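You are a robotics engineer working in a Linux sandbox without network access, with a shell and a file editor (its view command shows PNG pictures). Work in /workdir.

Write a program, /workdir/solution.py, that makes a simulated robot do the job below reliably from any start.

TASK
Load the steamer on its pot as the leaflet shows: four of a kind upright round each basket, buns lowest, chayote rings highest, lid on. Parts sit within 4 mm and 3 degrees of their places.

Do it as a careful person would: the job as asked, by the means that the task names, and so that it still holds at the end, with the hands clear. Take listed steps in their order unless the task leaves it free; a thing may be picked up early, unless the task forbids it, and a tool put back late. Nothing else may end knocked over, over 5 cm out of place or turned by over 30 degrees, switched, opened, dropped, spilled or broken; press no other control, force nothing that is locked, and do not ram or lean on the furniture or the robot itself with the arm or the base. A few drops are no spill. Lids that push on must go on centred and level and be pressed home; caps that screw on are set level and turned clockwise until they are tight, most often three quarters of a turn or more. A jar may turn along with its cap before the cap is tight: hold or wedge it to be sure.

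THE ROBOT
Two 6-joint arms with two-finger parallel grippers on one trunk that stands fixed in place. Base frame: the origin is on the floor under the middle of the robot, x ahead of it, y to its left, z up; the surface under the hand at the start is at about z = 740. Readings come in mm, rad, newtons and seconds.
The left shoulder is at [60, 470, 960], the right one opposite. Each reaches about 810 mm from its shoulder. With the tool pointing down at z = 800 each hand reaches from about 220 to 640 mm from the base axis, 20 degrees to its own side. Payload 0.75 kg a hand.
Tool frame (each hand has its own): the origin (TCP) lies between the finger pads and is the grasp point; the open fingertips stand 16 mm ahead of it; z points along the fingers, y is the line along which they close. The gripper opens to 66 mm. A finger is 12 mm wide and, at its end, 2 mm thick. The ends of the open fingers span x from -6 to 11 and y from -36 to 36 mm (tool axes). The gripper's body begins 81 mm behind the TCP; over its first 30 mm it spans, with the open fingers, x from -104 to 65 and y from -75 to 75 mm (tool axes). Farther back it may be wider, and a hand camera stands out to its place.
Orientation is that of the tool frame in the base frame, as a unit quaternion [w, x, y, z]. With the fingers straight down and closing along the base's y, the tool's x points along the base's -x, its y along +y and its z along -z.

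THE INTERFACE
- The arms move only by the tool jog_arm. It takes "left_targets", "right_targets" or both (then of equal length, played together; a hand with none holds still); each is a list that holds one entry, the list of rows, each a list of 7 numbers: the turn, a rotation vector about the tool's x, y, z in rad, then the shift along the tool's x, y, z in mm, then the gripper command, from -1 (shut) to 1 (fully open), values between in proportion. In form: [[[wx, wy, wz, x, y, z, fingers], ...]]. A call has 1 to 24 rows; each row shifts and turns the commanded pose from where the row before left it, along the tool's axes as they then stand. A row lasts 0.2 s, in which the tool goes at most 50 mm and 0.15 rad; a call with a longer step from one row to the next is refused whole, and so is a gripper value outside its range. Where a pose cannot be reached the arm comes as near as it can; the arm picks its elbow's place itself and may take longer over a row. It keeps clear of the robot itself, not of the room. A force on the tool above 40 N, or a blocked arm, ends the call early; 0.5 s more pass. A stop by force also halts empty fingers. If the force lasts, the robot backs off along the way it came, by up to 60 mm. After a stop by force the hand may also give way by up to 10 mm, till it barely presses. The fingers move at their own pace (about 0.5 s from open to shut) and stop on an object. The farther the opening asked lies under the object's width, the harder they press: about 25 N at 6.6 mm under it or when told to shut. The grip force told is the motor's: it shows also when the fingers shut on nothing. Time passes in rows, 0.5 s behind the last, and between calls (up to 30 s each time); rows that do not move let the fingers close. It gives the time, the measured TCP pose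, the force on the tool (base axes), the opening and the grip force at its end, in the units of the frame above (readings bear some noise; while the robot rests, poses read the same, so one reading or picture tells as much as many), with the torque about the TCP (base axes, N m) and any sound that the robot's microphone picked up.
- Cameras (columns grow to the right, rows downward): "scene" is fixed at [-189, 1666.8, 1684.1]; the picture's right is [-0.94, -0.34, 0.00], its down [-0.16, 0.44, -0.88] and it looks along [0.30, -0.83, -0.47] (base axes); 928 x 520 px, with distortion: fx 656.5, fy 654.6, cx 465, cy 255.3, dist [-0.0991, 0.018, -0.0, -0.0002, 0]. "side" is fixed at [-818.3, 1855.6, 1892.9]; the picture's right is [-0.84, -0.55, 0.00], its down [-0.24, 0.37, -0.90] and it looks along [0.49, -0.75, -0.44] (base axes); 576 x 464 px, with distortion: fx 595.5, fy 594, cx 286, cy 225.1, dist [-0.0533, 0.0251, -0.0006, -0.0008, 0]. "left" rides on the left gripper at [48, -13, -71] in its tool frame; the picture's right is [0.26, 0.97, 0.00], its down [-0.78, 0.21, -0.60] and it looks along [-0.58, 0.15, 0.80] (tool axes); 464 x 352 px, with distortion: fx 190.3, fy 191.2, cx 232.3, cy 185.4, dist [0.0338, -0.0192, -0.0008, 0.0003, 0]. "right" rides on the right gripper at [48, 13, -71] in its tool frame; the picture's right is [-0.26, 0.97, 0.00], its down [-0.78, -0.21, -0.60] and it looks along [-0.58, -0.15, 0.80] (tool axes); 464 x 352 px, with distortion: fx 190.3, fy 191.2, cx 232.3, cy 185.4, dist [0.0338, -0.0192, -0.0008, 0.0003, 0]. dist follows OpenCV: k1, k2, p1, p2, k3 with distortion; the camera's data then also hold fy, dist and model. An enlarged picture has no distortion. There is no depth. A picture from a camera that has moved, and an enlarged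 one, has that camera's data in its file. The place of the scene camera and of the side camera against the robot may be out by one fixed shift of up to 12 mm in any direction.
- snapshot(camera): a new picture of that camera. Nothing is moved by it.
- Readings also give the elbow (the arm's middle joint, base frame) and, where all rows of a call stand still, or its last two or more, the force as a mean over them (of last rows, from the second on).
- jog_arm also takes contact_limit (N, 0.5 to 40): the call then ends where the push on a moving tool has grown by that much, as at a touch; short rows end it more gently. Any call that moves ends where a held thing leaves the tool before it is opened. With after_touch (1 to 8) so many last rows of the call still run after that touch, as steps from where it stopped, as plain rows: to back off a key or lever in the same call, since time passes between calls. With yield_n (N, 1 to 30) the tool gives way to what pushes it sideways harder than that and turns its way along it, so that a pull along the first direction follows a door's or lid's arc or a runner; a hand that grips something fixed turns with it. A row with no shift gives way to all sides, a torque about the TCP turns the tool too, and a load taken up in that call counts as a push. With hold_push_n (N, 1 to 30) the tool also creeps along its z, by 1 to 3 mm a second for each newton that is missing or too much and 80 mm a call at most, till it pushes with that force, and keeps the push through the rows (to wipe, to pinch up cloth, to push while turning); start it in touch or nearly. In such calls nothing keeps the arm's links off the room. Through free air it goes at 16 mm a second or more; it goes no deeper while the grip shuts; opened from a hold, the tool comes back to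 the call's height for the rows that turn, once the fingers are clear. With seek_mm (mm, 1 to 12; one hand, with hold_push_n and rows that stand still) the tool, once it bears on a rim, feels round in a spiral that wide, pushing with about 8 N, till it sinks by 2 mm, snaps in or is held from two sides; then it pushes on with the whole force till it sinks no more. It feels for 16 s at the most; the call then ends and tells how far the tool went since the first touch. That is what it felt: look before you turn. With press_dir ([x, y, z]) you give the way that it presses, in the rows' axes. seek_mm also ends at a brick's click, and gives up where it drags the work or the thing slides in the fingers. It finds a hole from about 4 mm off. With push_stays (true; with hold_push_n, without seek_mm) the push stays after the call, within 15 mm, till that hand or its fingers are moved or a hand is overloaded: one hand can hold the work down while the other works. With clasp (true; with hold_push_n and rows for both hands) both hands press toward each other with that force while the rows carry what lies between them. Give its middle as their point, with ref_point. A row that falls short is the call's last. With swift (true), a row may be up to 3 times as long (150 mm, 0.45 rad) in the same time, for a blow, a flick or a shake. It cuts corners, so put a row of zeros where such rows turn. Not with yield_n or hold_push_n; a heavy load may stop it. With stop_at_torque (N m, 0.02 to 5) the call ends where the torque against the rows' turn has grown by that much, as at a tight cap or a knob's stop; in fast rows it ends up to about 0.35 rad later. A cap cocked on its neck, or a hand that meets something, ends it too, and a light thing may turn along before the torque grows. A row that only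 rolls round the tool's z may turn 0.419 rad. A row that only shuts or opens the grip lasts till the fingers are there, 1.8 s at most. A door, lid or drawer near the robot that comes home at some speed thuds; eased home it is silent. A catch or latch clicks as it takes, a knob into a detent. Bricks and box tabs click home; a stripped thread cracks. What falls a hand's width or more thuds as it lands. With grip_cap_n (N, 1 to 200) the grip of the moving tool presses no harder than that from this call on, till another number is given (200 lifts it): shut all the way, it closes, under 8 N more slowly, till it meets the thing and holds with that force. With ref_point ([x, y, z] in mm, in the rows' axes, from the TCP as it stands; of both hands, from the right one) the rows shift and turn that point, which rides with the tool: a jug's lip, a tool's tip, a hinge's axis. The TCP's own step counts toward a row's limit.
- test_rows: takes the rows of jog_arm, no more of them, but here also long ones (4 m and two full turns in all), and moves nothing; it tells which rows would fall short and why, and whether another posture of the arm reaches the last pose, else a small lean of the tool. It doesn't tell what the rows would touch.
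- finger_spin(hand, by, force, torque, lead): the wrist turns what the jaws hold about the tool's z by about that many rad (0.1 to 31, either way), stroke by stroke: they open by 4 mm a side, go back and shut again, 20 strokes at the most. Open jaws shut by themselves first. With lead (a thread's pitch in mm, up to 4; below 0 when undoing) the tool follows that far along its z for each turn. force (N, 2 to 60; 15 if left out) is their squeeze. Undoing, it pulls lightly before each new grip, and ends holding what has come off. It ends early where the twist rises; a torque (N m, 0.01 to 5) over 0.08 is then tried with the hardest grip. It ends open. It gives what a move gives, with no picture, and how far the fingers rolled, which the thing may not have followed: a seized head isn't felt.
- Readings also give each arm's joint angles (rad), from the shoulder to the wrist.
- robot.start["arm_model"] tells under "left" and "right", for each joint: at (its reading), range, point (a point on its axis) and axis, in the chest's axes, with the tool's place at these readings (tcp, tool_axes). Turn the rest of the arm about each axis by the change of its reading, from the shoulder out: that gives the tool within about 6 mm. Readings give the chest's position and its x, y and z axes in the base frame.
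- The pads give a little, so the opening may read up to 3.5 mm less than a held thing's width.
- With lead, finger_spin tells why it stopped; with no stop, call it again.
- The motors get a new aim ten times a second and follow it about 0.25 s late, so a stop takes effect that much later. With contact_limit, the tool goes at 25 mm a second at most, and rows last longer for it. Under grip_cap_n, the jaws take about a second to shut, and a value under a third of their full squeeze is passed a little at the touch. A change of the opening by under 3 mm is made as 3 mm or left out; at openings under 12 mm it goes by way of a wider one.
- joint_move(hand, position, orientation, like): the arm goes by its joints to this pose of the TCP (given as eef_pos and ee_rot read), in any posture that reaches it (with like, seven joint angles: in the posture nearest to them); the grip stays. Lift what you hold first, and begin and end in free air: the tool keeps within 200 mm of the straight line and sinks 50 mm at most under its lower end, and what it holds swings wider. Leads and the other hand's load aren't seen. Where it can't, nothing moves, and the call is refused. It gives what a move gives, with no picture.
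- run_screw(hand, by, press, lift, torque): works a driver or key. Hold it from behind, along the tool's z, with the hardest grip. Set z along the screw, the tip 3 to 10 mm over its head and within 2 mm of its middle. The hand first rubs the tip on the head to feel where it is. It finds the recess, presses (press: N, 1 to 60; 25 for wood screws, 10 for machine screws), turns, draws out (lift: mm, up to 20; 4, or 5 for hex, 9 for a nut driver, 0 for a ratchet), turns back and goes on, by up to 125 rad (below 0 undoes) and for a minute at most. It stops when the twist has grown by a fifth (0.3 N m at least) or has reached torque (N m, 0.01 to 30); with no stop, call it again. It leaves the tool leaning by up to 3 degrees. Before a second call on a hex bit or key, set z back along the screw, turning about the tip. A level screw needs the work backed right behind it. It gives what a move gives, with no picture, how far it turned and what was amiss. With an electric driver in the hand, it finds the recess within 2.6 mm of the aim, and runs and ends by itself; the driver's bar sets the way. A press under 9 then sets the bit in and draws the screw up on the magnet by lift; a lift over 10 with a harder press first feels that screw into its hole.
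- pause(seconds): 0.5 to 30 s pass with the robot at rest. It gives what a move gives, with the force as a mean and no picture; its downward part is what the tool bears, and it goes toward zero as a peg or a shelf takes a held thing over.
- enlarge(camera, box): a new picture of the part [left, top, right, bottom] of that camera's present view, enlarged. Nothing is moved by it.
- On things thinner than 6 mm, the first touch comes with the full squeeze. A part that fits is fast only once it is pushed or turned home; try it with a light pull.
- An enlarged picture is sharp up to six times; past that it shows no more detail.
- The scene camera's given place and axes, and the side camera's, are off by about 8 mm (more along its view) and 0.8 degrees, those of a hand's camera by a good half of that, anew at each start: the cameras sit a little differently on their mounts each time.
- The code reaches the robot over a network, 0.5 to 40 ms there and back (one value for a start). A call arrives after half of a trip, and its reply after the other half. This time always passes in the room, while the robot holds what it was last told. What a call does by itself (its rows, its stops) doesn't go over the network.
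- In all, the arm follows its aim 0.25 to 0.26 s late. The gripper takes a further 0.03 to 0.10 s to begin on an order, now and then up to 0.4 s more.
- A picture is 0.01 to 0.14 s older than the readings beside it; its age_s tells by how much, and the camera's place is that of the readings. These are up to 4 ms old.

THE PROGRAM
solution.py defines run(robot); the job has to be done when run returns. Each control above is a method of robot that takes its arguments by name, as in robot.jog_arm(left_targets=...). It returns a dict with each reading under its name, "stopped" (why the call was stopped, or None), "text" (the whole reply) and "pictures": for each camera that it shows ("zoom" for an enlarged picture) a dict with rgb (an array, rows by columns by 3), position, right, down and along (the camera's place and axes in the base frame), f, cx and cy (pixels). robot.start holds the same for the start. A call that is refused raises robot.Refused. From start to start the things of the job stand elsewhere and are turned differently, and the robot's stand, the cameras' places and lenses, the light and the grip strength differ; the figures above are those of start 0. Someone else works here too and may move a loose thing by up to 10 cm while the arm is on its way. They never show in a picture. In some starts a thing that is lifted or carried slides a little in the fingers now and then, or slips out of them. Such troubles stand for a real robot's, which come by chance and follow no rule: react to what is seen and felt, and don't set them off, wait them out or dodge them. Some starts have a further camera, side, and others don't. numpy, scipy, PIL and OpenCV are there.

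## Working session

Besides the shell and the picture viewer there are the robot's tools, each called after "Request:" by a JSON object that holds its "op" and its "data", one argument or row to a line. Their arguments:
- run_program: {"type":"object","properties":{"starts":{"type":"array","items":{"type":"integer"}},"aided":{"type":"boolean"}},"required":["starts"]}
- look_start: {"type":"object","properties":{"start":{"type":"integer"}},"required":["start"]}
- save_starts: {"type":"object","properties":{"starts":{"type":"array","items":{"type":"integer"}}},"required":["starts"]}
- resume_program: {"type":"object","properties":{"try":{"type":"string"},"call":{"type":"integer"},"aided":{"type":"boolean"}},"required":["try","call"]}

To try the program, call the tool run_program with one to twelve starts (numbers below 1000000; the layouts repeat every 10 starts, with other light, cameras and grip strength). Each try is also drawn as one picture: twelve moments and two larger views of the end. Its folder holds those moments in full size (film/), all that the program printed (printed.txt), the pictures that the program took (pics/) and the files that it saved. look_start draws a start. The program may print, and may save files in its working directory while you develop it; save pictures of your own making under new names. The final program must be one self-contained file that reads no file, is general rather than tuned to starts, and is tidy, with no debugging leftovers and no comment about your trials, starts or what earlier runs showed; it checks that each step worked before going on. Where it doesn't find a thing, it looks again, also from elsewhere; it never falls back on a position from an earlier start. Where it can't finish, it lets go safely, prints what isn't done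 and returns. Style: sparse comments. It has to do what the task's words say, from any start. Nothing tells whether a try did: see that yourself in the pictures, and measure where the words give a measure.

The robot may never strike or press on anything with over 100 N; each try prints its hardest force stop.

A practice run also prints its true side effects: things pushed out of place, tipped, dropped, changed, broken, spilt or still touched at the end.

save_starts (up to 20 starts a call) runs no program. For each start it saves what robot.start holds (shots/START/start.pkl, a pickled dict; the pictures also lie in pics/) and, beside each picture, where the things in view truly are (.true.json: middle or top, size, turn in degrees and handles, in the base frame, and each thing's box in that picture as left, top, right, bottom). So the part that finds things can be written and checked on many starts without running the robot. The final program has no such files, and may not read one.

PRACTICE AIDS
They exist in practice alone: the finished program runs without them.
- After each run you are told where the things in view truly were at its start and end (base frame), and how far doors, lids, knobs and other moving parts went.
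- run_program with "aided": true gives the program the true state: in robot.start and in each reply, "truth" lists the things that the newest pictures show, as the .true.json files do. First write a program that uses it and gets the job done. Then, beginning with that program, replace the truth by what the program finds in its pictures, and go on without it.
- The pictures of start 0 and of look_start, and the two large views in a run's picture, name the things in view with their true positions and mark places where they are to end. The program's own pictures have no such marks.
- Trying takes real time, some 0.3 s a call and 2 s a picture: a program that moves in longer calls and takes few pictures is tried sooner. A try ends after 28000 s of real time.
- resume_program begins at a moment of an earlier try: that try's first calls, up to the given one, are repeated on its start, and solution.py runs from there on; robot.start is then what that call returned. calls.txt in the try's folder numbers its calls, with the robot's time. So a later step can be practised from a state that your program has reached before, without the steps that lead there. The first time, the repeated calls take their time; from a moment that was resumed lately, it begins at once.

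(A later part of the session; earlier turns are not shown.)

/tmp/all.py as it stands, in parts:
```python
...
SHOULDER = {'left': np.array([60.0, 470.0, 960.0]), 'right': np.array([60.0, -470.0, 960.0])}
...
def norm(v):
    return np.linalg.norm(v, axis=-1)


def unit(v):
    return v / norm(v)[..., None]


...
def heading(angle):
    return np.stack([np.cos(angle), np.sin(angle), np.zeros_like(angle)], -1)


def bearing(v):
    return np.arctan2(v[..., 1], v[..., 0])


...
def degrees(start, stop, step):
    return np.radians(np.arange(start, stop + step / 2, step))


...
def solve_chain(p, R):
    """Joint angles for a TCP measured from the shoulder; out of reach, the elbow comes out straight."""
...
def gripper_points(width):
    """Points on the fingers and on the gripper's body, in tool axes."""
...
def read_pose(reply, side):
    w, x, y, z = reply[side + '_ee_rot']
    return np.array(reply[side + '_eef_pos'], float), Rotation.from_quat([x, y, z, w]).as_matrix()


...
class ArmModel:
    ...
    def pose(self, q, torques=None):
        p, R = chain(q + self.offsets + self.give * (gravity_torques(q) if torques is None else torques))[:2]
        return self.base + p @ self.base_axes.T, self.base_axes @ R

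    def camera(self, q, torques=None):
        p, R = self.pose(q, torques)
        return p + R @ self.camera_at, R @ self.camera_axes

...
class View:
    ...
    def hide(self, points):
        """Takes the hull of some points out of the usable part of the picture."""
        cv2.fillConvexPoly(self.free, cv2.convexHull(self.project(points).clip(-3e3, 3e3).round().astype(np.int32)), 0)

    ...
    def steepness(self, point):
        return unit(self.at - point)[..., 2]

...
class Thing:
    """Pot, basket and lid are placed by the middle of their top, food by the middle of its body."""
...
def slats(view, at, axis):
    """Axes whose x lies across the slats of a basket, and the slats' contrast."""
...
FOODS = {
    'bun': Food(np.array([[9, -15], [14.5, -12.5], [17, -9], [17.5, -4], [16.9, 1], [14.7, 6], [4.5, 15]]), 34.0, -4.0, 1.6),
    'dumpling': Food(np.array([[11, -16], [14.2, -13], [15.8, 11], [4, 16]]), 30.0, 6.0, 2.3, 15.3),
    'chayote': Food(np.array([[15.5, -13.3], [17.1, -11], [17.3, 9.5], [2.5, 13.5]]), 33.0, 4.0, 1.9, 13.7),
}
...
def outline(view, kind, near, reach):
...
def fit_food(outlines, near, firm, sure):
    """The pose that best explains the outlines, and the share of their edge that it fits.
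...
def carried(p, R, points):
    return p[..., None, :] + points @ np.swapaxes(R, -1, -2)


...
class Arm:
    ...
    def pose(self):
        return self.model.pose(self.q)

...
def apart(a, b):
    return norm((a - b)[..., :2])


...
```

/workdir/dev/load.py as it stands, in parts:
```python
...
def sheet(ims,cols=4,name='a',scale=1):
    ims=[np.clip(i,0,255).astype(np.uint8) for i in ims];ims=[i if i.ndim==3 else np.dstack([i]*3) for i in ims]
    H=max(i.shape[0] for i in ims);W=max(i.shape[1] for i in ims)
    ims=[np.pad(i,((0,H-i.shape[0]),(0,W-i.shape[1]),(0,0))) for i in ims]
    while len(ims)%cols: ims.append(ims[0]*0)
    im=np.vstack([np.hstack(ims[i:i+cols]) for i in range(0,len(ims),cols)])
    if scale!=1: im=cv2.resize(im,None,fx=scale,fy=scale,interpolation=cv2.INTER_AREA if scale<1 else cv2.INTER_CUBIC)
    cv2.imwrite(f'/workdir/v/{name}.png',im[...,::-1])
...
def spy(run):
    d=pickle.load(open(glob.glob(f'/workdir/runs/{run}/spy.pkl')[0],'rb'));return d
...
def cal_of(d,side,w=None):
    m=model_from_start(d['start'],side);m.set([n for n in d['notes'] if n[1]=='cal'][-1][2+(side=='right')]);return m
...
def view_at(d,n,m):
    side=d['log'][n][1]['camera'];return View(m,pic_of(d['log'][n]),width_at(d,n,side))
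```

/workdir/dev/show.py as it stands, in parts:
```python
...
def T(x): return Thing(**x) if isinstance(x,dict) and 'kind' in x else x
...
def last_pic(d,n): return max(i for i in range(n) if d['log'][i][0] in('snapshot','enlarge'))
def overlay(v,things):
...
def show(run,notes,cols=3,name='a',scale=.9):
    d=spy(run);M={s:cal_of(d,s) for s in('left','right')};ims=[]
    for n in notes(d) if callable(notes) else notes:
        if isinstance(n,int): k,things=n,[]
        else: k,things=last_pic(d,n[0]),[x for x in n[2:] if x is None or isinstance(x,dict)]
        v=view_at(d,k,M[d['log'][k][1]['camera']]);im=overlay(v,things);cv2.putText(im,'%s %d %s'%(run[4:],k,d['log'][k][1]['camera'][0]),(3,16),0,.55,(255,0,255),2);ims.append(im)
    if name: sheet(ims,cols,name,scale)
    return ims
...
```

```bash
cd /workdir && sed -n '/def cal_of/,$p' dev/load.py; cat > /tmp/w7.py <<'E'
exec(open('/workdir/dev/show.py').read().split("if __name__")[0])
import copy
rows=[]
for run in sorted(glob.glob('/workdir/runs/01[57]_*')):
    run=run.split('/')[-1];d=spy(run);M={s:cal_of(d,s) for s in('left','right')};last={}
    for n in d['notes']:
        last[n[1]]=n
        if n[1]=='left' and len(n)==5 and not n[3] and last['hand'][3] and last['hover'][4]:
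            side=last['slot'][2];m=M[side]
            if np.linalg.norm(last['rim'][2])>3 or last['direct'][5][0]<0: continue
            vh=view_at(d,last_pic(d,last['hover'][0]),m);vi=view_at(d,last_pic(d,last['hand'][0]),m)
            def q_at(k):
                r=d['log'][k][2];p,R=read_pose(r,side);return solve_chain(p-SHOULDER[side],R)
            qs=q_at(last['shut'][0]-1);Rs=m.pose(q_at(last['slot'][0]-1))[1]
            used=T(last['hand'][3]);prior=T(last['hand'][2]);hov=T(last['hover'][4]);hp=T(last['hover'][3])
            e=(n[4]-last['slot'][5])[:2];Ri=vi.tool;loc=lambda at:(at-vi.tcp)@Ri
            ps,R0=m.pose(qs)
            oi=outline(vi,used.kind,prior.at,8);oh=outline(vh,used.kind,hp.at,12)
            out={}
            for nm,z in(('hand.4',.4),('hand.05',.05)):
                f=fit_food([oi],prior,Ri.T*[[.05],[3],[z]],300)[0];out[nm]=loc(f.at)-loc(used.at)
            for nm,z in(('hov.3',.3),('hov.03',.03)):
                f=fit_food([oh],hp,np.diag([.02,.02,z]),150)[0];sh=(f.at-hov.at)@R0;sh[1]=0
                pr=Thing(prior.kind,prior.at+Ri@sh,prior.axes);f2=fit_food([oi],pr,Ri.T*[[.05],[3],[1.5]],300)[0];out[nm]=loc(f2.at)-loc(used.at)
            # both views, the held one carried back to the grasp
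            v2=copy.copy(vi);v2.q=qs;v2.at,v2.axes=m.camera(qs);Q=v2.axes@vi.axes.T;o2=copy.copy(oi);o2.view=v2
            shift=(ps+R0@loc(used.at)-hov.at)@R0[:,1];v2.at=v2.at-shift*R0[:,1]
            for a in('middle','rays','filling','dot','pleats'):
                if getattr(o2,a) is not None: setattr(o2,a,getattr(o2,a)@Q.T)
            for nm,z in(('both.4',.4),('both.05',.05)):
                f=fit_food([oh,o2],hp,np.diag([.02,.02,z]),300)[0];dd=(f.at-ps)@R0-loc(used.at);dd[1]=0;out[nm]=dd
            rows.append(dict(run=run,n=n[0],kind=used.kind,side=side,redo=last['direct'][5][1],e=e,Rs=Rs,out=out,drop=last['slot'][5][2],z=hp.at[2]))
pickle.dump(rows,open('/tmp/rows.pkl','wb'))
E
time python3 /tmp/w7.py; cat > /tmp/w8.py <<'E'
exec(open('/workdir/dev/show.py').read().split("if __name__")[0])
rows=pickle.load(open('/tmp/rows.pkl','rb'))
for kind in FOODS:
  for redo in(False,True):
    rr=[r for r in rows if r['kind']==kind and r['redo']==redo]
    if not rr: continue
    hx=np.array([unit(r['Rs'][:2,0]) for r in rr]);hy=np.array([unit(r['Rs'][:2,1]) for r in rr]);e=np.array([r['e'] for r in rr]);ex=(e*hx).sum(1)
    print(kind,redo,len(rr),'x mean %.1f sd %.1f  y sd %.1f'%(ex.mean(),ex.std(),(e*hy).sum(1).std()))
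    for nm in rr[0]['out']:
        px=np.array([(r['Rs']@r['out'][nm])[:2]@h for r,h in zip(rr,hx)]);res=ex-px
        print('    %-8s pred mean %.1f sd %.1f | res mean %.1f sd %.1f corr %.2f'%(nm,px.mean(),px.std(),res.mean(),res.std(),np.corrcoef(px,ex)[0,1]))
E
python3 /tmp/w8.py
```

```text
def cal_of(d,side,w=None):
    m=model_from_start(d['start'],side);m.set([n for n in d['notes'] if n[1]=='cal'][-1][2+(side=='right')]);return m
def width_at(d,n,side):
    return [e[2][side+'_gripper_width'] for e in d['log'][:n] if isinstance(e[2],dict) and side+'_gripper_width' in e[2]][-1]
def view_at(d,n,m):
    side=d['log'][n][1]['camera'];return View(m,pic_of(d['log'][n]),width_at(d,n,side))
bun False 30 x mean 0.5 sd 2.1  y sd 1.2
    hand.4   pred mean -0.2 sd 0.5 | res mean 0.7 sd 2.2 corr -0.05
    hand.05  pred mean 0.2 sd 2.9 | res mean 0.3 sd 3.6 corr 0.00
    hov.3    pred mean 0.0 sd 0.2 | res mean 0.5 sd 2.2 corr -0.00
    hov.03   pred mean 0.0 sd 0.2 | res mean 0.5 sd 2.2 corr -0.00
    both.4   pred mean 0.0 sd 0.6 | res mean 0.5 sd 2.3 corr -0.24
    both.05  pred mean 0.1 sd 0.6 | res mean 0.5 sd 2.3 corr -0.22
bun True 9 x mean 0.5 sd 2.2  y sd 1.8
    hand.4   pred mean 0.1 sd 0.2 | res mean 0.4 sd 2.1 corr 0.27
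    hand.05  pred mean 0.1 sd 0.6 | res mean 0.4 sd 2.2 corr 0.16
    hov.3    pred mean 0.1 sd 0.3 | res mean 0.4 sd 2.2 corr -0.09
    hov.03   pred mean 0.0 sd 0.5 | res mean 0.5 sd 2.4 corr -0.25
    both.4   pred mean 0.3 sd 0.5 | res mean 0.2 sd 2.0 corr 0.41
    both.05  pred mean 0.3 sd 0.5 | res mean 0.2 sd 2.1 corr 0.38
dumpling False 28 x mean -0.7 sd 1.3  y sd 0.9
    hand.4   pred mean -0.1 sd 0.8 | res mean -0.6 sd 1.2 corr 0.41
    hand.05  pred mean -0.2 sd 1.0 | res mean -0.5 sd 1.3 corr 0.39
    hov.3    pred mean -0.2 sd 0.5 | res mean -0.5 sd 1.2 corr 0.49
    hov.03   pred mean -0.2 sd 0.5 | res mean -0.5 sd 1.2 corr 0.45
    both.4   pred mean -0.2 sd 1.1 | res mean -0.5 sd 1.5 corr 0.26
    both.05  pred mean -0.3 sd 1.2 | res mean -0.4 sd 1.5 corr 0.27
dumpling True 8 x mean -1.4 sd 1.1  y sd 0.8
    hand.4   pred mean -0.9 sd 0.7 | res mean -0.5 sd 1.1 corr 0.40
    hand.05  pred mean -1.5 sd 1.2 | res mean 0.1 sd 1.3 corr 0.38
    hov.3    pred mean 0.1 sd 0.3 | res mean -1.5 sd 1.2 corr -0.16
    hov.03   pred mean 0.1 sd 0.3 | res mean -1.5 sd 1.2 corr -0.20
    both.4   pred mean -0.4 sd 0.8 | res mean -1.0 sd 1.4 corr -0.01
    both.05  pred mean -0.6 sd 0.9 | res mean -0.9 sd 1.4 corr 0.07
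chayote False 23 x mean 0.7 sd 2.6  y sd 0.9
    hand.4   pred mean 0.1 sd 0.4 | res mean 0.6 sd 2.6 corr 0.06
    hand.05  pred mean 0.1 sd 0.6 | res mean 0.6 sd 2.6 corr 0.06
    hov.3    pred mean -0.2 sd 0.4 | res mean 0.9 sd 2.6 corr -0.06
    hov.03   pred mean -0.2 sd 0.4 | res mean 0.9 sd 2.6 corr -0.07
    both.4   pred mean -0.1 sd 0.4 | res mean 0.8 sd 2.6 corr -0.06
    both.05  pred mean -0.1 sd 0.5 | res mean 0.8 sd 2.6 corr -0.05
chayote True 4 x mean -0.4 sd 1.2  y sd 0.8
    hand.4   pred mean -0.2 sd 0.5 | res mean -0.2 sd 0.9 corr 0.72
    hand.05  pred mean -0.3 sd 0.5 | res mean -0.1 sd 0.9 corr 0.69
    hov.3    pred mean -0.8 sd 1.0 | res mean 0.4 sd 0.3 corr 0.97
    hov.03   pred mean -1.1 sd 1.3 | res mean 0.7 sd 0.3 corr 0.97
    both.4   pred mean -0.8 sd 0.8 | res mean 0.4 sd 0.4 corr 0.99
    both.05  pred mean -0.9 sd 0.9 | res mean 0.5 sd 0.4 corr 0.99
real	0m25.676s
user	0m30.735s
sys	0m0.642s
```

```bash
cd /workdir && cat > dev/rel.py <<'E'
exec(open('/workdir/dev/show.py').read().split("if __name__")[0])
def tr(d,k):
    t=d['log'][k][2].get('truth') or [];return t if isinstance(t,list) else t['things']
tot=[]
for run in sorted(sum([glob.glob('/workdir/runs/'+a) for a in sys.argv[2:]],[])):
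    run=run.split('/')[-1];d=spy(run);last={};pot=None;M={s:cal_of(d,s) for s in('left','right')}
    for n in d['notes']:
        last[n[1]]=n
        if n[1]=='left' and len(n)==5:
            k=last['slot'][0]-1;P=T(n[2]);side=last['slot'][2];pot=next((t for t in tr(d,k) if 'pot' in t['name']),pot);seq=[]
            if not pot: continue
            S=np.array(pot['centre'])[:2]+37*heading(np.radians(pot['yaw'])+degrees(45,315,90))[:,:2]
            for j in range(k,n[0]):
                c=[t for t in tr(d,j) if P.kind in t['name'] and abs(t['centre'][2]-P.at[2])<22]
                if c: t=min(c,key=lambda t:apart(np.array(t['centre']),P.at));seq.append(np.array(t['centre']))
            if len(seq)<3: continue
            s=S[norm(S-seq[-1][:2]).argmin()];z=seq[-1][2]
            p,R=read_pose(d['log'][k][2],side);R=M[side].pose(solve_chain(p-SHOULDER[side],R))[1];B=np.array([unit(R[:2,0]),unit(R[:2,1])])
            f=lambda c:np.r_[B@(c[:2]-s),c[2]-z]
            tot.append((P.kind,f(seq[0]),f(seq[1]),f(seq[-1]),np.degrees(np.arcsin(-R[2,0]))))
            if norm(f(seq[-1]))>float(sys.argv[1]): print(run,n[0],P.kind[:3],side[0],'lean %d'%tot[-1][4],*[f(c).round(1) for c in seq[:3]],'handtilt %.0f'%np.degrees(T(last['hand'][3] or last['hand'][2]).tilt),'w',last['shut'][3],'redo'*last['direct'][5][1])
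for kind in FOODS:
    a=np.array([[t[1],t[2]-t[1],t[3]-t[2],t[3]] for t in tot if t[0]==kind])
    if len(a): print(kind,len(a),*['%s %s/%s'%(nm,a[:,i].mean(0).round(1),a[:,i].std(0).round(1)) for i,nm in enumerate(('held','open','rise','end'))])
E
python3 dev/rel.py 3 '01[57]_*'
```

```text
Traceback (most recent call last):
  File "/workdir/dev/rel.py", line 21, in <module>
    if norm(f(seq[-1]))>float(sys.argv[1]): print(run,n[0],P.kind[:3],side[0],'lean %d'%tot[-1][4],*[f(c).round(1) for c in seq[:3]],'handtilt %.0f'%np.degrees(T(last['hand'][3] or last['hand'][2]).tilt),'w',last['shut'][3],'redo'*last['direct'][5][1])
                                                                                                                                                                                                                                ~~~~~~^~~~~~~~~~~~~~~~~~~~~
TypeError: can't multiply sequence by non-int of type 'numpy.float64'
```

```bash
cd /workdir && sed -i "s/'redo'\*last\['direct'\]\[5\]\[1\])$/'redo'*int(last['direct'][5][1]==True))/" dev/rel.py && python3 dev/rel.py 2.9 '01[57]_*'
```

```text
015_start0 681 cha l lean -6 [ 2.4 -2.3  7. ] [ 2.4 -2.3  0. ] [ 2.4 -2.3  0. ] handtilt 4 w 32.5 
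015_start1 123 bun l lean -26 [-0.1 -0.7  5. ] [ 2.5 -2.2  0. ] [ 2.5 -2.2  0. ] handtilt 4 w 29.0 
015_start9 134 bun r lean -30 [-1.1 -0.4  6. ] [1.1 3.1 0. ] [1.1 3.1 0. ] handtilt 11 w 28.8 
017_start0 150 bun l lean 9 [0.4 0.6 5. ] [3.6 2.9 0. ] [3.6 2.9 0. ] handtilt 6 w 29.3 
017_start0 589 cha l lean -19 [ 0.4 -0.1  5. ] [-3.3  2.3  0. ] [-3.3  2.3  0. ] handtilt 1 w 32.7 
017_start1 167 bun l lean -24 [-0.7 -1.5  6. ] [2.2 2.6 0. ] [2.2 2.6 0. ] handtilt 1 w 30.5 
017_start1 184 bun l lean -25 [1. 1. 4.] [ 3.5 -0.8  0. ] [ 3.5 -0.8  0. ] handtilt 3 w 29.3 redo
017_start1 202 bun l lean -25 [-0.1 -0.7  5. ] [ 4.  -3.5  0. ] [ 4.  -3.5  0. ] handtilt 4 w 29.8 redo
017_start1 220 bun l lean -25 [0.5 0.1 5. ] [-4.4  3.6  0. ] [-4.4  3.6  0. ] handtilt 3 w 30.5 redo
017_start4 126 bun l lean -37 [-1.4 -0.9  8. ] [1.4 3.6 0. ] [1.4 3.6 0. ] handtilt 2 w 30.4 
017_start5 145 bun l lean -25 [1.1 1.  5. ] [-6.6 -1.2  0. ] [-6.4 -0.2  0. ] handtilt 4 w 29.4 
017_start5 162 bun l lean -24 [ 1.6 -1.2  3. ] [ 0.8 -4.1  0. ] [ 1.1 -3.2  0. ] handtilt 4 w 29.1 redo
017_start5 400 dum l lean -25 [1.3 0.6 6. ] [-2.1  2.6  0. ] [-2.1  2.6  0. ] handtilt 4 w 26.4 
017_start5 415 dum l lean 25 [-1.4 -0.4  3. ] [-3.6  0.1  0. ] [-3.6  0.1  0. ] handtilt 1 w 27.0 redo
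017_start5 685 cha l lean 4 [-0.6 -0.5  7. ] [ 9.4 -1.1  0. ] [ 9.4 -1.1  0. ] handtilt 1 w 32.4 
017_start5 743 cha l lean 4 [6.3 1.5 7. ] [ 3.  -0.9  0. ] [ 3.  -0.9  0. ] handtilt 1 w 32.7 redo
017_start5 758 cha l lean 5 [5.7 0.7 7. ] [6.3 1.5 0. ] [6.3 1.5 0. ] handtilt 1 w 32.1 redo
017_start5 822 cha l lean -24 [-5.6 -3.5  7. ] [-5.6 -3.5  0. ] [-5.6 -3.5  0. ] handtilt 3 w 33.0 
017_start5 1075 cha l lean -24 [-2.4 -5.7  6. ] [-2.4 -5.7  0. ] [-2.4 -5.7  0. ] handtilt 2 w 33.3 
017_start5 1122 cha l lean -24 [-5.2  3.2  4. ] [-6.2  4.2  0. ] [-6.2  4.2  0. ] handtilt 1 w 33.0 
017_start6 204 bun r lean 25 [-0.4  2.   5. ] [-0.2  3.   0. ] [-0.2  3.   0. ] handtilt 6 w 31.7 
017_start6 331 dum r lean 4 [-1.6 -2.6  0. ] [-2.3 -1.9  0. ] [-2.3 -1.9  0. ] handtilt 6 w 27.7 
017_start6 456 dum r lean -24 [ 2.3 -4.2  4. ] [ 2.3 -4.2  0. ] [ 2.3 -4.2  0. ] handtilt 3 w 28.4 
017_start6 529 cha r lean -30 [ 2.  -3.7  5. ] [ 2.  -3.7  0. ] [ 2.  -3.7  0. ] handtilt 1 w 33.0 
017_start7 139 bun l lean -9 [ 0.6 -0.4  5. ] [-4.3 -0.7  0. ] [-4.3 -0.7  0. ] handtilt 3 w 30.2 
017_start8 162 bun l lean -25 [-0.3 -0.4  6. ] [-3.5 -0.8  0. ] [-3.5 -0.8  0. ] handtilt 4 w 32.3 
017_start8 310 bun l lean 0 [ 1.9  0.2 10. ] [3.4 0.2 0. ] [3.4 0.2 0. ] handtilt 3 w 30.7 
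017_start8 407 dum l lean 24 [ 3.  -0.9  2. ] [ 5.8 -0.9  0. ] [ 5.8 -0.9  0. ] handtilt 4 w 28.2 
017_start8 423 dum l lean 24 [ 0.2 -0.9  3. ] [-2.6 -2.3  0. ] [-2.6 -2.3  0. ] handtilt 2 w 28.1 redo
017_start8 664 cha l lean 9 [ 1.9 -1.2 15. ] [10.4 -2.6  0. ] [10.4 -2.6  0. ] handtilt 2 w 31.6 
017_start8 682 cha l lean 9 [ 5.5 -0.5 11. ] [16.8 -3.3  0. ] [16.8 -3.3  0. ] handtilt 2 w 32.5 redo
017_start8 705 cha l lean 4 [ 6.9 -0.6 12. ] [5.5 0.9 0. ] [5.5 0.9 0. ] handtilt 2 w 32.8 redo
017_start8 720 cha l lean 5 [ 6.9 -0.5  8. ] [ 8.3 -0.5  0. ] [ 8.3 -0.5  0. ] handtilt 1 w 32.9 redo
017_start8 763 cha l lean -24 [-7.1  1.3  7. ] [-7.7  2.2  0. ] [-7.7  2.2  0. ] handtilt 1 w 32.1 
017_start8 817 cha l lean -25 [-4.8  6.4  5. ] [-4.8  6.4  0. ] [-4.8  6.4  0. ] handtilt 2 w 32.7 
017_start8 861 cha l lean -25 [-4.  -5.6  5. ] [-3.1 -4.5  0. ] [-3.1 -4.5  0. ] handtilt 3 w 32.6 
017_start9 1090 cha r lean 5 [-0.6  0.7  5. ] [5.2 0.3 0. ] [5.2 0.3 0. ] handtilt 2 w 32.1 
017_start9 1105 cha r lean 10 [-0.1  1.6 13. ] [3.8 0.1 0. ] [3.8 0.1 0. ] handtilt 2 w 31.9 redo
017_start9 1129 cha r lean 4 [0.5 2.4 4. ] [4.5 4.5 0. ] [4.5 4.5 0. ] handtilt 3 w 32.5 redo
017_start9 1142 cha r lean 4 [-0.1  1.6  5. ] [1.9 2.6 0. ] [1.9 2.6 0. ] handtilt 3 w 31.9 redo
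017_start9 1221 cha r lean -30 [-1.2 -1.6  8. ] [-1.4 -2.6  0. ] [-1.4 -2.6  0. ] handtilt 2 w 32.8 
bun 55 held [ 0.2 -0.1  5.9]/[0.8 0.8 2.7] open [-0.1  0.1 -5.9]/[1.9 1.5 2.7] rise [0.  0.1 0. ]/[0.1 0.3 0. ] end [0.1 0.1 0. ]/[1.9 1.5 0. ]
dumpling 44 held [ 0.2 -0.2  3.8]/[1.  1.2 1.6] open [-0.4  0.1 -3.8]/[1.1 0.7 1.6] rise [0. 0. 0.]/[0. 0. 0.] end [-0.2 -0.1  0. ]/[1.6 1.3 0. ]
chayote 38 held [ 0.3 -0.3  6.8]/[3.2 2.3 2.8] open [ 1.  -0.  -6.8]/[3.1 1.3 2.8] rise [0. 0. 0.]/[0. 0. 0.] end [ 1.4 -0.3  0. ]/[4.7 2.5 0. ]
```

```bash
cd /workdir && cat > /tmp/w9.py <<'E'
exec(open('/workdir/dev/show.py').read().split("if __name__")[0])
def tr(d,k):
    t=d['log'][k][2].get('truth') or [];return t if isinstance(t,list) else t['things']
rows=pickle.load(open('/tmp/rows.pkl','rb'));out=[]
for run in sorted({r['run'] for r in rows}):
    d=spy(run);last={}
    for n in d['notes']:
        last[n[1]]=n
        r=[r for r in rows if r['run']==run and r['n']==n[0]]
        if n[1]=='left' and r:
            r=r[0];k=last['slot'][0]-1;P=T(n[2])
            c=[t for t in tr(d,k) if P.kind in t['name'] and abs(t['centre'][2]-P.at[2])<22]
            if not c: continue
            t=min(c,key=lambda t:apart(np.array(t['centre']),P.at));z={'bun':829,'dumpling':878,'chayote':923}[P.kind]
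            r['true']=t['centre'][2]-z;r['src']='redo' if r['redo'] else 'relay' if r['z']<758 else 'mat';out.append(r)
for kind in FOODS:
  for src in('mat','relay','redo'):
    rr=[r for r in out if r['kind']==kind and r['src']==src]
    if not rr: continue
    b=np.array([r['true']-r['drop'] for r in rr]);s='%s %s %d bias %.1f sd %.1f |'%(kind,src,len(rr),b.mean(),b.std())
    for nm in rr[0]['out']:
        res=b-np.array([(r['Rs']@r['out'][nm])[2] for r in rr]);s+=' %s %.1f/%.1f'%(nm,res.mean(),res.std())
    print(s)
for run in sorted({r['run'] for r in out}): print(run,*['%s%s%s %.1f'%(r['kind'][0],r['side'][0],r['src'][2],r['true']-r['drop']) for r in out if r['run']==run])
import itertools
for kind in FOODS:
    rr=[r for r in out if r['kind']==kind];print(kind,[(a,round(float(np.sqrt(np.mean([norm(r['e'])**2 for r in rr if a<=r['true']<b]))),1),sum(a<=r['true']<b for r in rr)) for a,b in((0,3),(3,5),(5,7),(7,20)) if any(a<=r['true']<b for r in rr)])
E
python3 /tmp/w9.py
```

```text
bun mat 11 bias 2.5 sd 0.7 | hand.4 1.4/2.4 hand.05 -1.8/6.1 hov.3 2.2/0.5 hov.03 2.1/0.6 both.4 2.4/0.7 both.05 2.2/0.8
bun relay 19 bias 2.8 sd 0.7 | hand.4 2.6/2.2 hand.05 2.1/3.4 hov.3 2.4/0.5 hov.03 2.3/0.5 both.4 2.6/0.6 both.05 2.5/0.7
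bun redo 9 bias 1.1 sd 1.1 | hand.4 1.8/2.9 hand.05 1.2/5.4 hov.3 2.5/1.8 hov.03 2.6/3.2 both.4 2.8/1.7 both.05 3.0/2.5
dumpling mat 6 bias 0.5 sd 1.0 | hand.4 2.1/1.4 hand.05 2.8/1.9 hov.3 0.5/1.1 hov.03 0.6/1.2 both.4 1.2/1.0 both.05 1.5/1.2
dumpling relay 22 bias 1.2 sd 1.1 | hand.4 2.4/1.6 hand.05 3.0/2.3 hov.3 2.0/1.0 hov.03 2.2/1.1 both.4 2.1/1.1 both.05 2.4/1.4
dumpling redo 8 bias 0.7 sd 0.3 | hand.4 3.0/1.9 hand.05 4.1/2.7 hov.3 0.9/0.7 hov.03 0.9/0.8 both.4 1.7/1.1 both.05 2.2/1.6
chayote mat 7 bias 1.5 sd 1.0 | hand.4 2.9/1.3 hand.05 3.4/1.5 hov.3 0.9/1.0 hov.03 0.8/1.0 both.4 1.6/0.9 both.05 1.6/0.9
chayote relay 16 bias 3.4 sd 1.3 | hand.4 3.2/1.4 hand.05 3.1/1.5 hov.3 3.3/1.7 hov.03 3.3/1.8 both.4 3.1/1.6 both.05 3.0/1.7
chayote redo 4 bias 2.2 sd 0.4 | hand.4 3.7/0.9 hand.05 4.0/1.1 hov.3 4.2/0.8 hov.03 4.9/1.3 both.4 3.9/0.2 both.05 4.2/0.2
017_start0 bll 2.3 bld 0.4 bll 3.8 bll 3.7 bll 2.5 dll 1.4 dll 1.4 dld 0.6 dll 0.7 dll 1.5 clt 2.5 cld 2.1 cll 3.2 cll 3.5 cll 3.4
017_start1 blt 3.4 bld 0.8 bld 3.6 bld 2.4 bld 1.0 bll 1.6 brl 1.6 bll 2.6 dll 2.3 dll 1.8 dll 1.5 dll -0.6 cll 4.4 cll 4.3 cld 2.7 cll 3.8 cll -0.5
017_start2 blt 2.0 bll 2.3 bll 2.8 bll 2.0 dll 1.0 dll 1.1 dll 1.6 dll 0.7
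017_start4 blt 3.6
017_start5 bll 2.6 bld 0.2 bld 1.3 bll 3.1 bll 2.1 bll 3.2 dll 1.8 dld 0.8 dll 1.0 dll 1.4 dll 1.3 dld 1.0 dld 0.6 dld 0.9 cll 4.1 cld 1.7 cll 3.2 cll 3.7 cll 1.6
017_start6 brt 2.1 brt 2.5 brt 1.7 brt 2.4 drl -2.8 drt 0.3 drt 0.5 drl 1.8 crt 1.0 crt 0.7 crt -0.0
017_start7 blt 2.9 bld 0.3
017_start8 bll 3.2 bld 0.2 bll 3.6 brl 2.8 bll 3.8 dll 2.2 dld 0.5 dld -0.0 drt 1.6 dll 1.5 drt 0.8 cll 5.3 cld 2.3 cll 3.2 cll 3.4 cll 3.8
017_start9 brt 2.1 brl 3.3 brt 1.4 brt 3.2 drt 1.5 drd 1.1 drt -1.4 drl 2.8 drl -0.1 crt 2.5 crt 1.4 crl 4.1 crt 2.7
bun [(0, 0.7, 1), (3, 1.9, 9), (5, 3.5, 17), (7, 1.7, 12)]
dumpling [(0, 2.2, 7), (3, 1.5, 23), (5, 2.5, 6)]
chayote [(0, 0.9, 1), (3, 0.7, 2), (5, 1.8, 13), (7, 3.7, 11)]
```

```bash
cd /workdir && cat > /tmp/w10.py <<'E'
exec(open('/workdir/dev/show.py').read().split("if __name__")[0])
A=[]
for run in sorted(glob.glob('/workdir/runs/'+sys.argv[1])):
    run=run.split('/')[-1];d=spy(run)
    for n in d['notes']:
        if n[1] in('down','slot'):
            k=n[0]-1;seq=[]
            while d['log'][k][0]=='jog_arm':
                side='left' if 'left_targets' in d['log'][k][1] else 'right';r=d['log'][k][2];seq.insert(0,(r[side+'_ft_force'][2],r[side+'_eef_pos'][2]));k-=1
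            F=np.array(seq)[:,0];A.append((F.max(),F.max()-F[0],run,n[0],n[1],F.round(),np.diff(np.array(seq)[:,1]).round(1),r[side+'_eef_pos']))
print(len(A),np.percentile([a[0] for a in A],[50,90,95,98]),np.percentile([a[1] for a in A],[50,90,95,98]))
for a in sorted(A,key=lambda a:-a[0])[:16]: print(*a[2:])
E
python3 /tmp/w10.py '017_*'; python3 dev/show.py 017_start7 76 118 | cut -c1-200;python3 dev/show.py 017_start1 105 126 | cut -c1-200
```

```text
346 [1.6 2.4 2.6 3. ] [0.   0.6  0.9  1.72]
017_start8 279 down [ 1.  8. 14. 20. 22.] [-2.3  0.  -0.1  0.1] [497.9, -512.7, 767.6]
017_start8 673 down [1. 3. 5. 6. 5. 5. 3.] [-2.1 -1.7 -1.  -0.6 -1.   0. ] [440.4, 54.3, 948.1]
017_start5 706 down [3. 4. 2.] [-2.9 -7.4] [448.9, 62.2, 949.1]
017_start5 733 down [ 2. -0.  3.  3.] [-2.1 -2.4 -0.3] [452.5, 64.0, 946.8]
017_start8 688 down [ 2.  3.  3. -2.] [-1.6 -7.8  2.4] [438.6, 55.9, 946.5]
017_start9 323 slot [ 1. -0.  3.  2.] [-1.9 -3.4 -0.9] [451.9, -18.8, 897.9]
017_start1 758 down [ 3.  2. -0. -0.] [-7.4 -0.4  3.3] [500.5, 4.4, 943.8]
017_start5 444 down [3. 0. 1.] [-4.5 -1.4] [321.6, -1.4, 780.7]
017_start2 134 down [ 3. -0. -0.] [-4. -2.] [333.4, -321.0, 776.8]
017_start6 328 slot [ 0. -1.  3.] [-2.3 -2.7] [483.7, -60.3, 904.0]
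017_start1 404 down [3. 0. 1.] [-4.  -0.9] [377.0, -429.3, 777.7]
017_start5 412 slot [3. 0.] [-6.9] [517.8, 10.8, 908.5]
017_start0 140 down [3. 1. 1.] [-5.6 -0.7] [273.1, -19.5, 770.7]
017_start5 598 slot [2. 2. 1. 3.] [-3.6 -1.5 -1.4] [518.0, 19.1, 902.2]
017_start6 375 slot [3. 2. 1.] [-4.  -3.7] [528.7, -20.0, 903.7]
017_start8 404 slot [ 3.  0.  1.  0. -0. -0.  1.  0.  0.] [-3.9 -0.3 -6.4  1.8  4.7  1.  -4.4 -1.7] [497.8, -2.8, 903.8]
76 plan basket 6.00 6.00 grip[ 44.  58. -11.][-0.  0. -1.]
80 hover left bas[348.  353.  806.2] y85.1 t0.2 bas[348.3 353.7 807.4] y85.3 t0.3
82 down [-0.73  0.12 -2.45]
83 shut basket 4.20
87 watch bas[360.9 124.2 902.2] y173.4 t2.6 bas[365.6 120.8 902.5] y173.4 t2.3 pot[384.9  97.7 810.4] y173.8 t0.0
89 watch bas[386.5  99.2 876.9] y173.5 t2.6 bas[386.8  92.6 878.6] y173.5 t3.1 pot[385.   97.5 810.5] y173.8 t0.0
93 watch bas[386.2  99.  871.3] y173.6 t2.1 bas[386.4 100.8 870.9] y173.6 t2.0 pot[385.   97.5 810.5] y173.8 t0.0
102 watch bas[387.5 100.1 871.6] y173.7 t2.0 bas[387.3 100.  871.6] y173.7 t2.1 pot[385.   97.5 810.5] y173.8 t0.0
106 watch bas[387.   98.5 872.2] y173.9 t2.5 bas[386.9  98.2 872.1] y173.9 t2.5 pot[385.   97.5 810.5] y173.8 t0.0
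106 over [ 0.12 -0.89 13.66] [-0.19 -0.19  0.18]
109 step [ 0.08  1.06 -0.42] [-0.70, -1.20, 0.70]
113 step [1.48 1.77 1.58] [0.30, -3.20, 1.70]
114 watch bas[384.1  97.8 860.9] y173.6 t2.2 bas[384.9  99.6 862.2] y173.6 t0.5 pot[385.   97.5 810.5] y173.8 t0.0
114 in [0.35 1.82 3.73] [ 1.19 -2.4  -0.17] 0.53
117 watch bas[384.9  99.6 862.2] y173.6 t0.5 bas[385.3  97.2 859.1] y173.6 t0.7 pot[385.   97.5 810.5] y173.8 t0.0
117 done basket [ 0.29 -0.26  0.6 ] 0.68 -0.18
105 hover left bun[ 332.5 -103.8  761.2] y0.0 t0.0 bun[ 334.7 -104.8  761.4] y-0.0 t2.1
108 down [ 0.09  0.59 -0.02]
109 shut bun 29.40
115 hand bun[510.6   7.  882.1] y64.1 t0.9 bun[511.4   6.5 882.5] y0.0 t3.0 [ 1.02 -0.   -0.03]
115 rim [ 0.57 -0.1  -0.3 ]
124 slot left 2 [ 1.97 -2.52  3.85] [-1.97  2.52 -1.35]
124 T 124 a bun did not get down into the basket
```

```bash
cd /workdir && cat > /tmp/w11.py <<'E'
exec(open('/workdir/dev/show.py').read().split("if __name__")[0])
ims=[]
for run in sorted(glob.glob('/workdir/runs/017_*')):
    run=run.split('/')[-1];d=spy(run);M={s:cal_of(d,s) for s in('left','right')};s=''
    for n in d['notes']:
        if n[1]=='watch' and n[3] and n[3]['kind']=='basket':
            k=last_pic(d,n[0]);v=view_at(d,k,M['right']);t=T(n[3])
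            r=[e[2] for e in d['log'][:k] if isinstance(e[2],dict) and 'left_eef_pos' in e[2]][-1];p,R=read_pose(r,'left');p,R=M['left'].pose(solve_chain(p-SHOULDER['left'],R))
            for part in gripper_points(r['left_gripper_width']+6): v.hide(carried(p,R,part))
            ax,c=slats(v,t.at,t.axes[:,2]);s+=' %.0f'%(c*1000)
            if run.endswith('7') and len(ims)<3: ims.append(overlay(v,[t])*(0.5+0.5*v.free[...,None]));print(v.at,np.degrees(np.arcsin(v.steepness(t.at))),np.degrees(bearing(ax[:,0])))
        if n[1]=='done': s+=' |'
    print(run,s)
ims+=show('017_start0',lambda d:[n for n in d['notes'] if n[1]=='watch' and n[3] is None],name=None)
sheet(ims,3,'a',.9)
E
python3 /tmp/w11.py; python3 dev/show.py 017_start0 735 860 | cut -c1-200
```

```text
017_start0  55 40 49 71 69 100 137 | 65 73 91 124 174 204 | 77 73 117 173 215 | |
017_start1  160 169 176 177 199 | 166 174 179 194 206 | 145 158 162 175 195 | |
017_start2  131 149 153 156 166 | 133 153 157 162 167 | 0 94 94 108 115 111 | 143 159 162 167 164 172 176 |
017_start3  180 160 162 167 188 |
017_start4  125 150 153 156 165 |
017_start5  60 91 102 113 115 | 28 84 99 134 136 | 45 90 106 103 131 139 | |
017_start6  136 154 162 166 180 | 99 138 141 151 169 | 96 123 131 142 149 | |
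[ 466.66 -204.68  947.97] 7.600430899109528 -0.022346901427831932
[ 466.66 -204.68  947.97] 12.708769701446164 -0.041190024773794943
[ 466.66 -204.68  947.97] 13.717721844541929 -0.01645687874378546
017_start7  0 0 0 0 0 0 0 |
017_start8  59 47 42 46 59 100 131 | 47 137 154 196 205 | 33 115 113 130 178 203 | |
017_start9  61 62 77 65 97 78 123 149 | 64 93 121 178 194 | 82 75 84 100 155 188 | |
736 slot left 3 [0.17 0.39 0.95] [-0.17 -0.39  1.55]
739 left cha[431.7 106.7 923.5] y0.0 t0.0 False [ 0.06 -0.91 -0.46]
742 check [2.67, 0.94, 1.86, 1.15] cha[485.7  96.4 923.6] y0.0 t0.0 cha[422.2  55.1 923.9] y0.0 t0.0 cha[473.3  47.9 923.6] y0.0 t0.0 cha[431.  108.1 923.7] y0.0 t0.0
745 plan lid 5.81 5.79 grip[-1. -2. 22.][-0.09 -0.15 -0.98]
749 hover left lid[488.2 500.1 778.7] y-1.0 t1.2 lid[488.5 499.7 779.3] y-1.0 t0.6
752 down [-0.12  0.06  0.3 ]
753 shut lid 20.50
757 watch lid[ 428.5  101.5 1020.7] y79.0 t2.6 None bas[452.5  78.4 954.3] y169.2 t0.0
757 T 757 the lid was not seen over the steamer
768 plan lid 5.79 5.79 grip[-2.  1. 22.][-0.13  0.11 -0.98]
774 hover left lid[488.  498.7 778.7] y-0.9 t0.2 lid[488.4 498.7 778.4] y-1.0 t0.4
777 down [-0.52  0.24  0.61]
778 shut lid 20.30
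783 watch lid[ 429.2  100.4 1020.6] y169.3 t2.2 None bas[452.2  78.2 954.5] y169.2 t0.0
783 T 783 the lid was not seen over the steamer
795 plan lid 5.80 5.79 grip[ 1.  5. 21.][-0.03 -0.17 -0.98]
800 hover left lid[489.1 499.3 778.3] y-0.5 t0.9 lid[489.2 499.2 778.5] y-0.7 t0.9
803 down [-0.04 -0.38  0.44]
804 shut lid 20.10
810 watch lid[ 428.4  101.  1020.5] y78.9 t2.6 None bas[452.1  78.2 954.3] y169.2 t0.0
810 T 810 the lid was not seen over the steamer
823 plan lid 5.77 5.79 grip[-4. -2. 21.][ 0.15  0.09 -0.98]
828 hover left lid[489.3 499.1 778.8] y0.3 t0.8 lid[489.5 499.3 778.5] y0.4 t0.5
830 down [ 0.03 -0.31 -1.52]
831 shut lid 20.50
837 watch lid[ 428.4  102.1 1019.2] y-100.9 t2.6 lid[ 428.5  102.4 1019.9] y-101.4 t2.1 bas[452.5  77.9 954.4] y169.2 t0.0
839 watch lid[452.3  78.1 995.4] y-101.2 t2.4 lid[452.5  78.3 995.4] y-101.4 t2.5 bas[452.4  77.5 954.6] y169.2 t0.0
844 watch lid[453.   77.9 989.9] y-101.0 t2.4 lid[453.   77.6 990. ] y-101.0 t2.4 bas[452.4  77.5 954.6] y169.2 t0.0
844 over [ 0.74 -0.48 13.41] [ 0.01  0.26 -0.04]
846 step [ 0.17 -0.98  2.27] [2.60, -2.30, 0.00]
849 step [-0.06  1.9   2.11] [3.00, -4.30, 2.20]
850 watch lid[452.5  76.3 978.5] y-101.0 t2.5 lid[452.7  76.7 978.4] y-101.0 t2.1 bas[452.4  77.5 954.6] y169.2 t0.0
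850 in [ 0.15 -1.25  1.75] [ 0.22  0.76 -0.01] 2.15
853 watch lid[452.7  76.7 978.4] y-101.0 t2.1 lid[452.5  76.5 975.3] y-100.8 t0.5 bas[452.4  77.5 954.6] y169.2 t0.0
853 done lid [-0.03 -0.33 -1.35] 0.54 0.19
```

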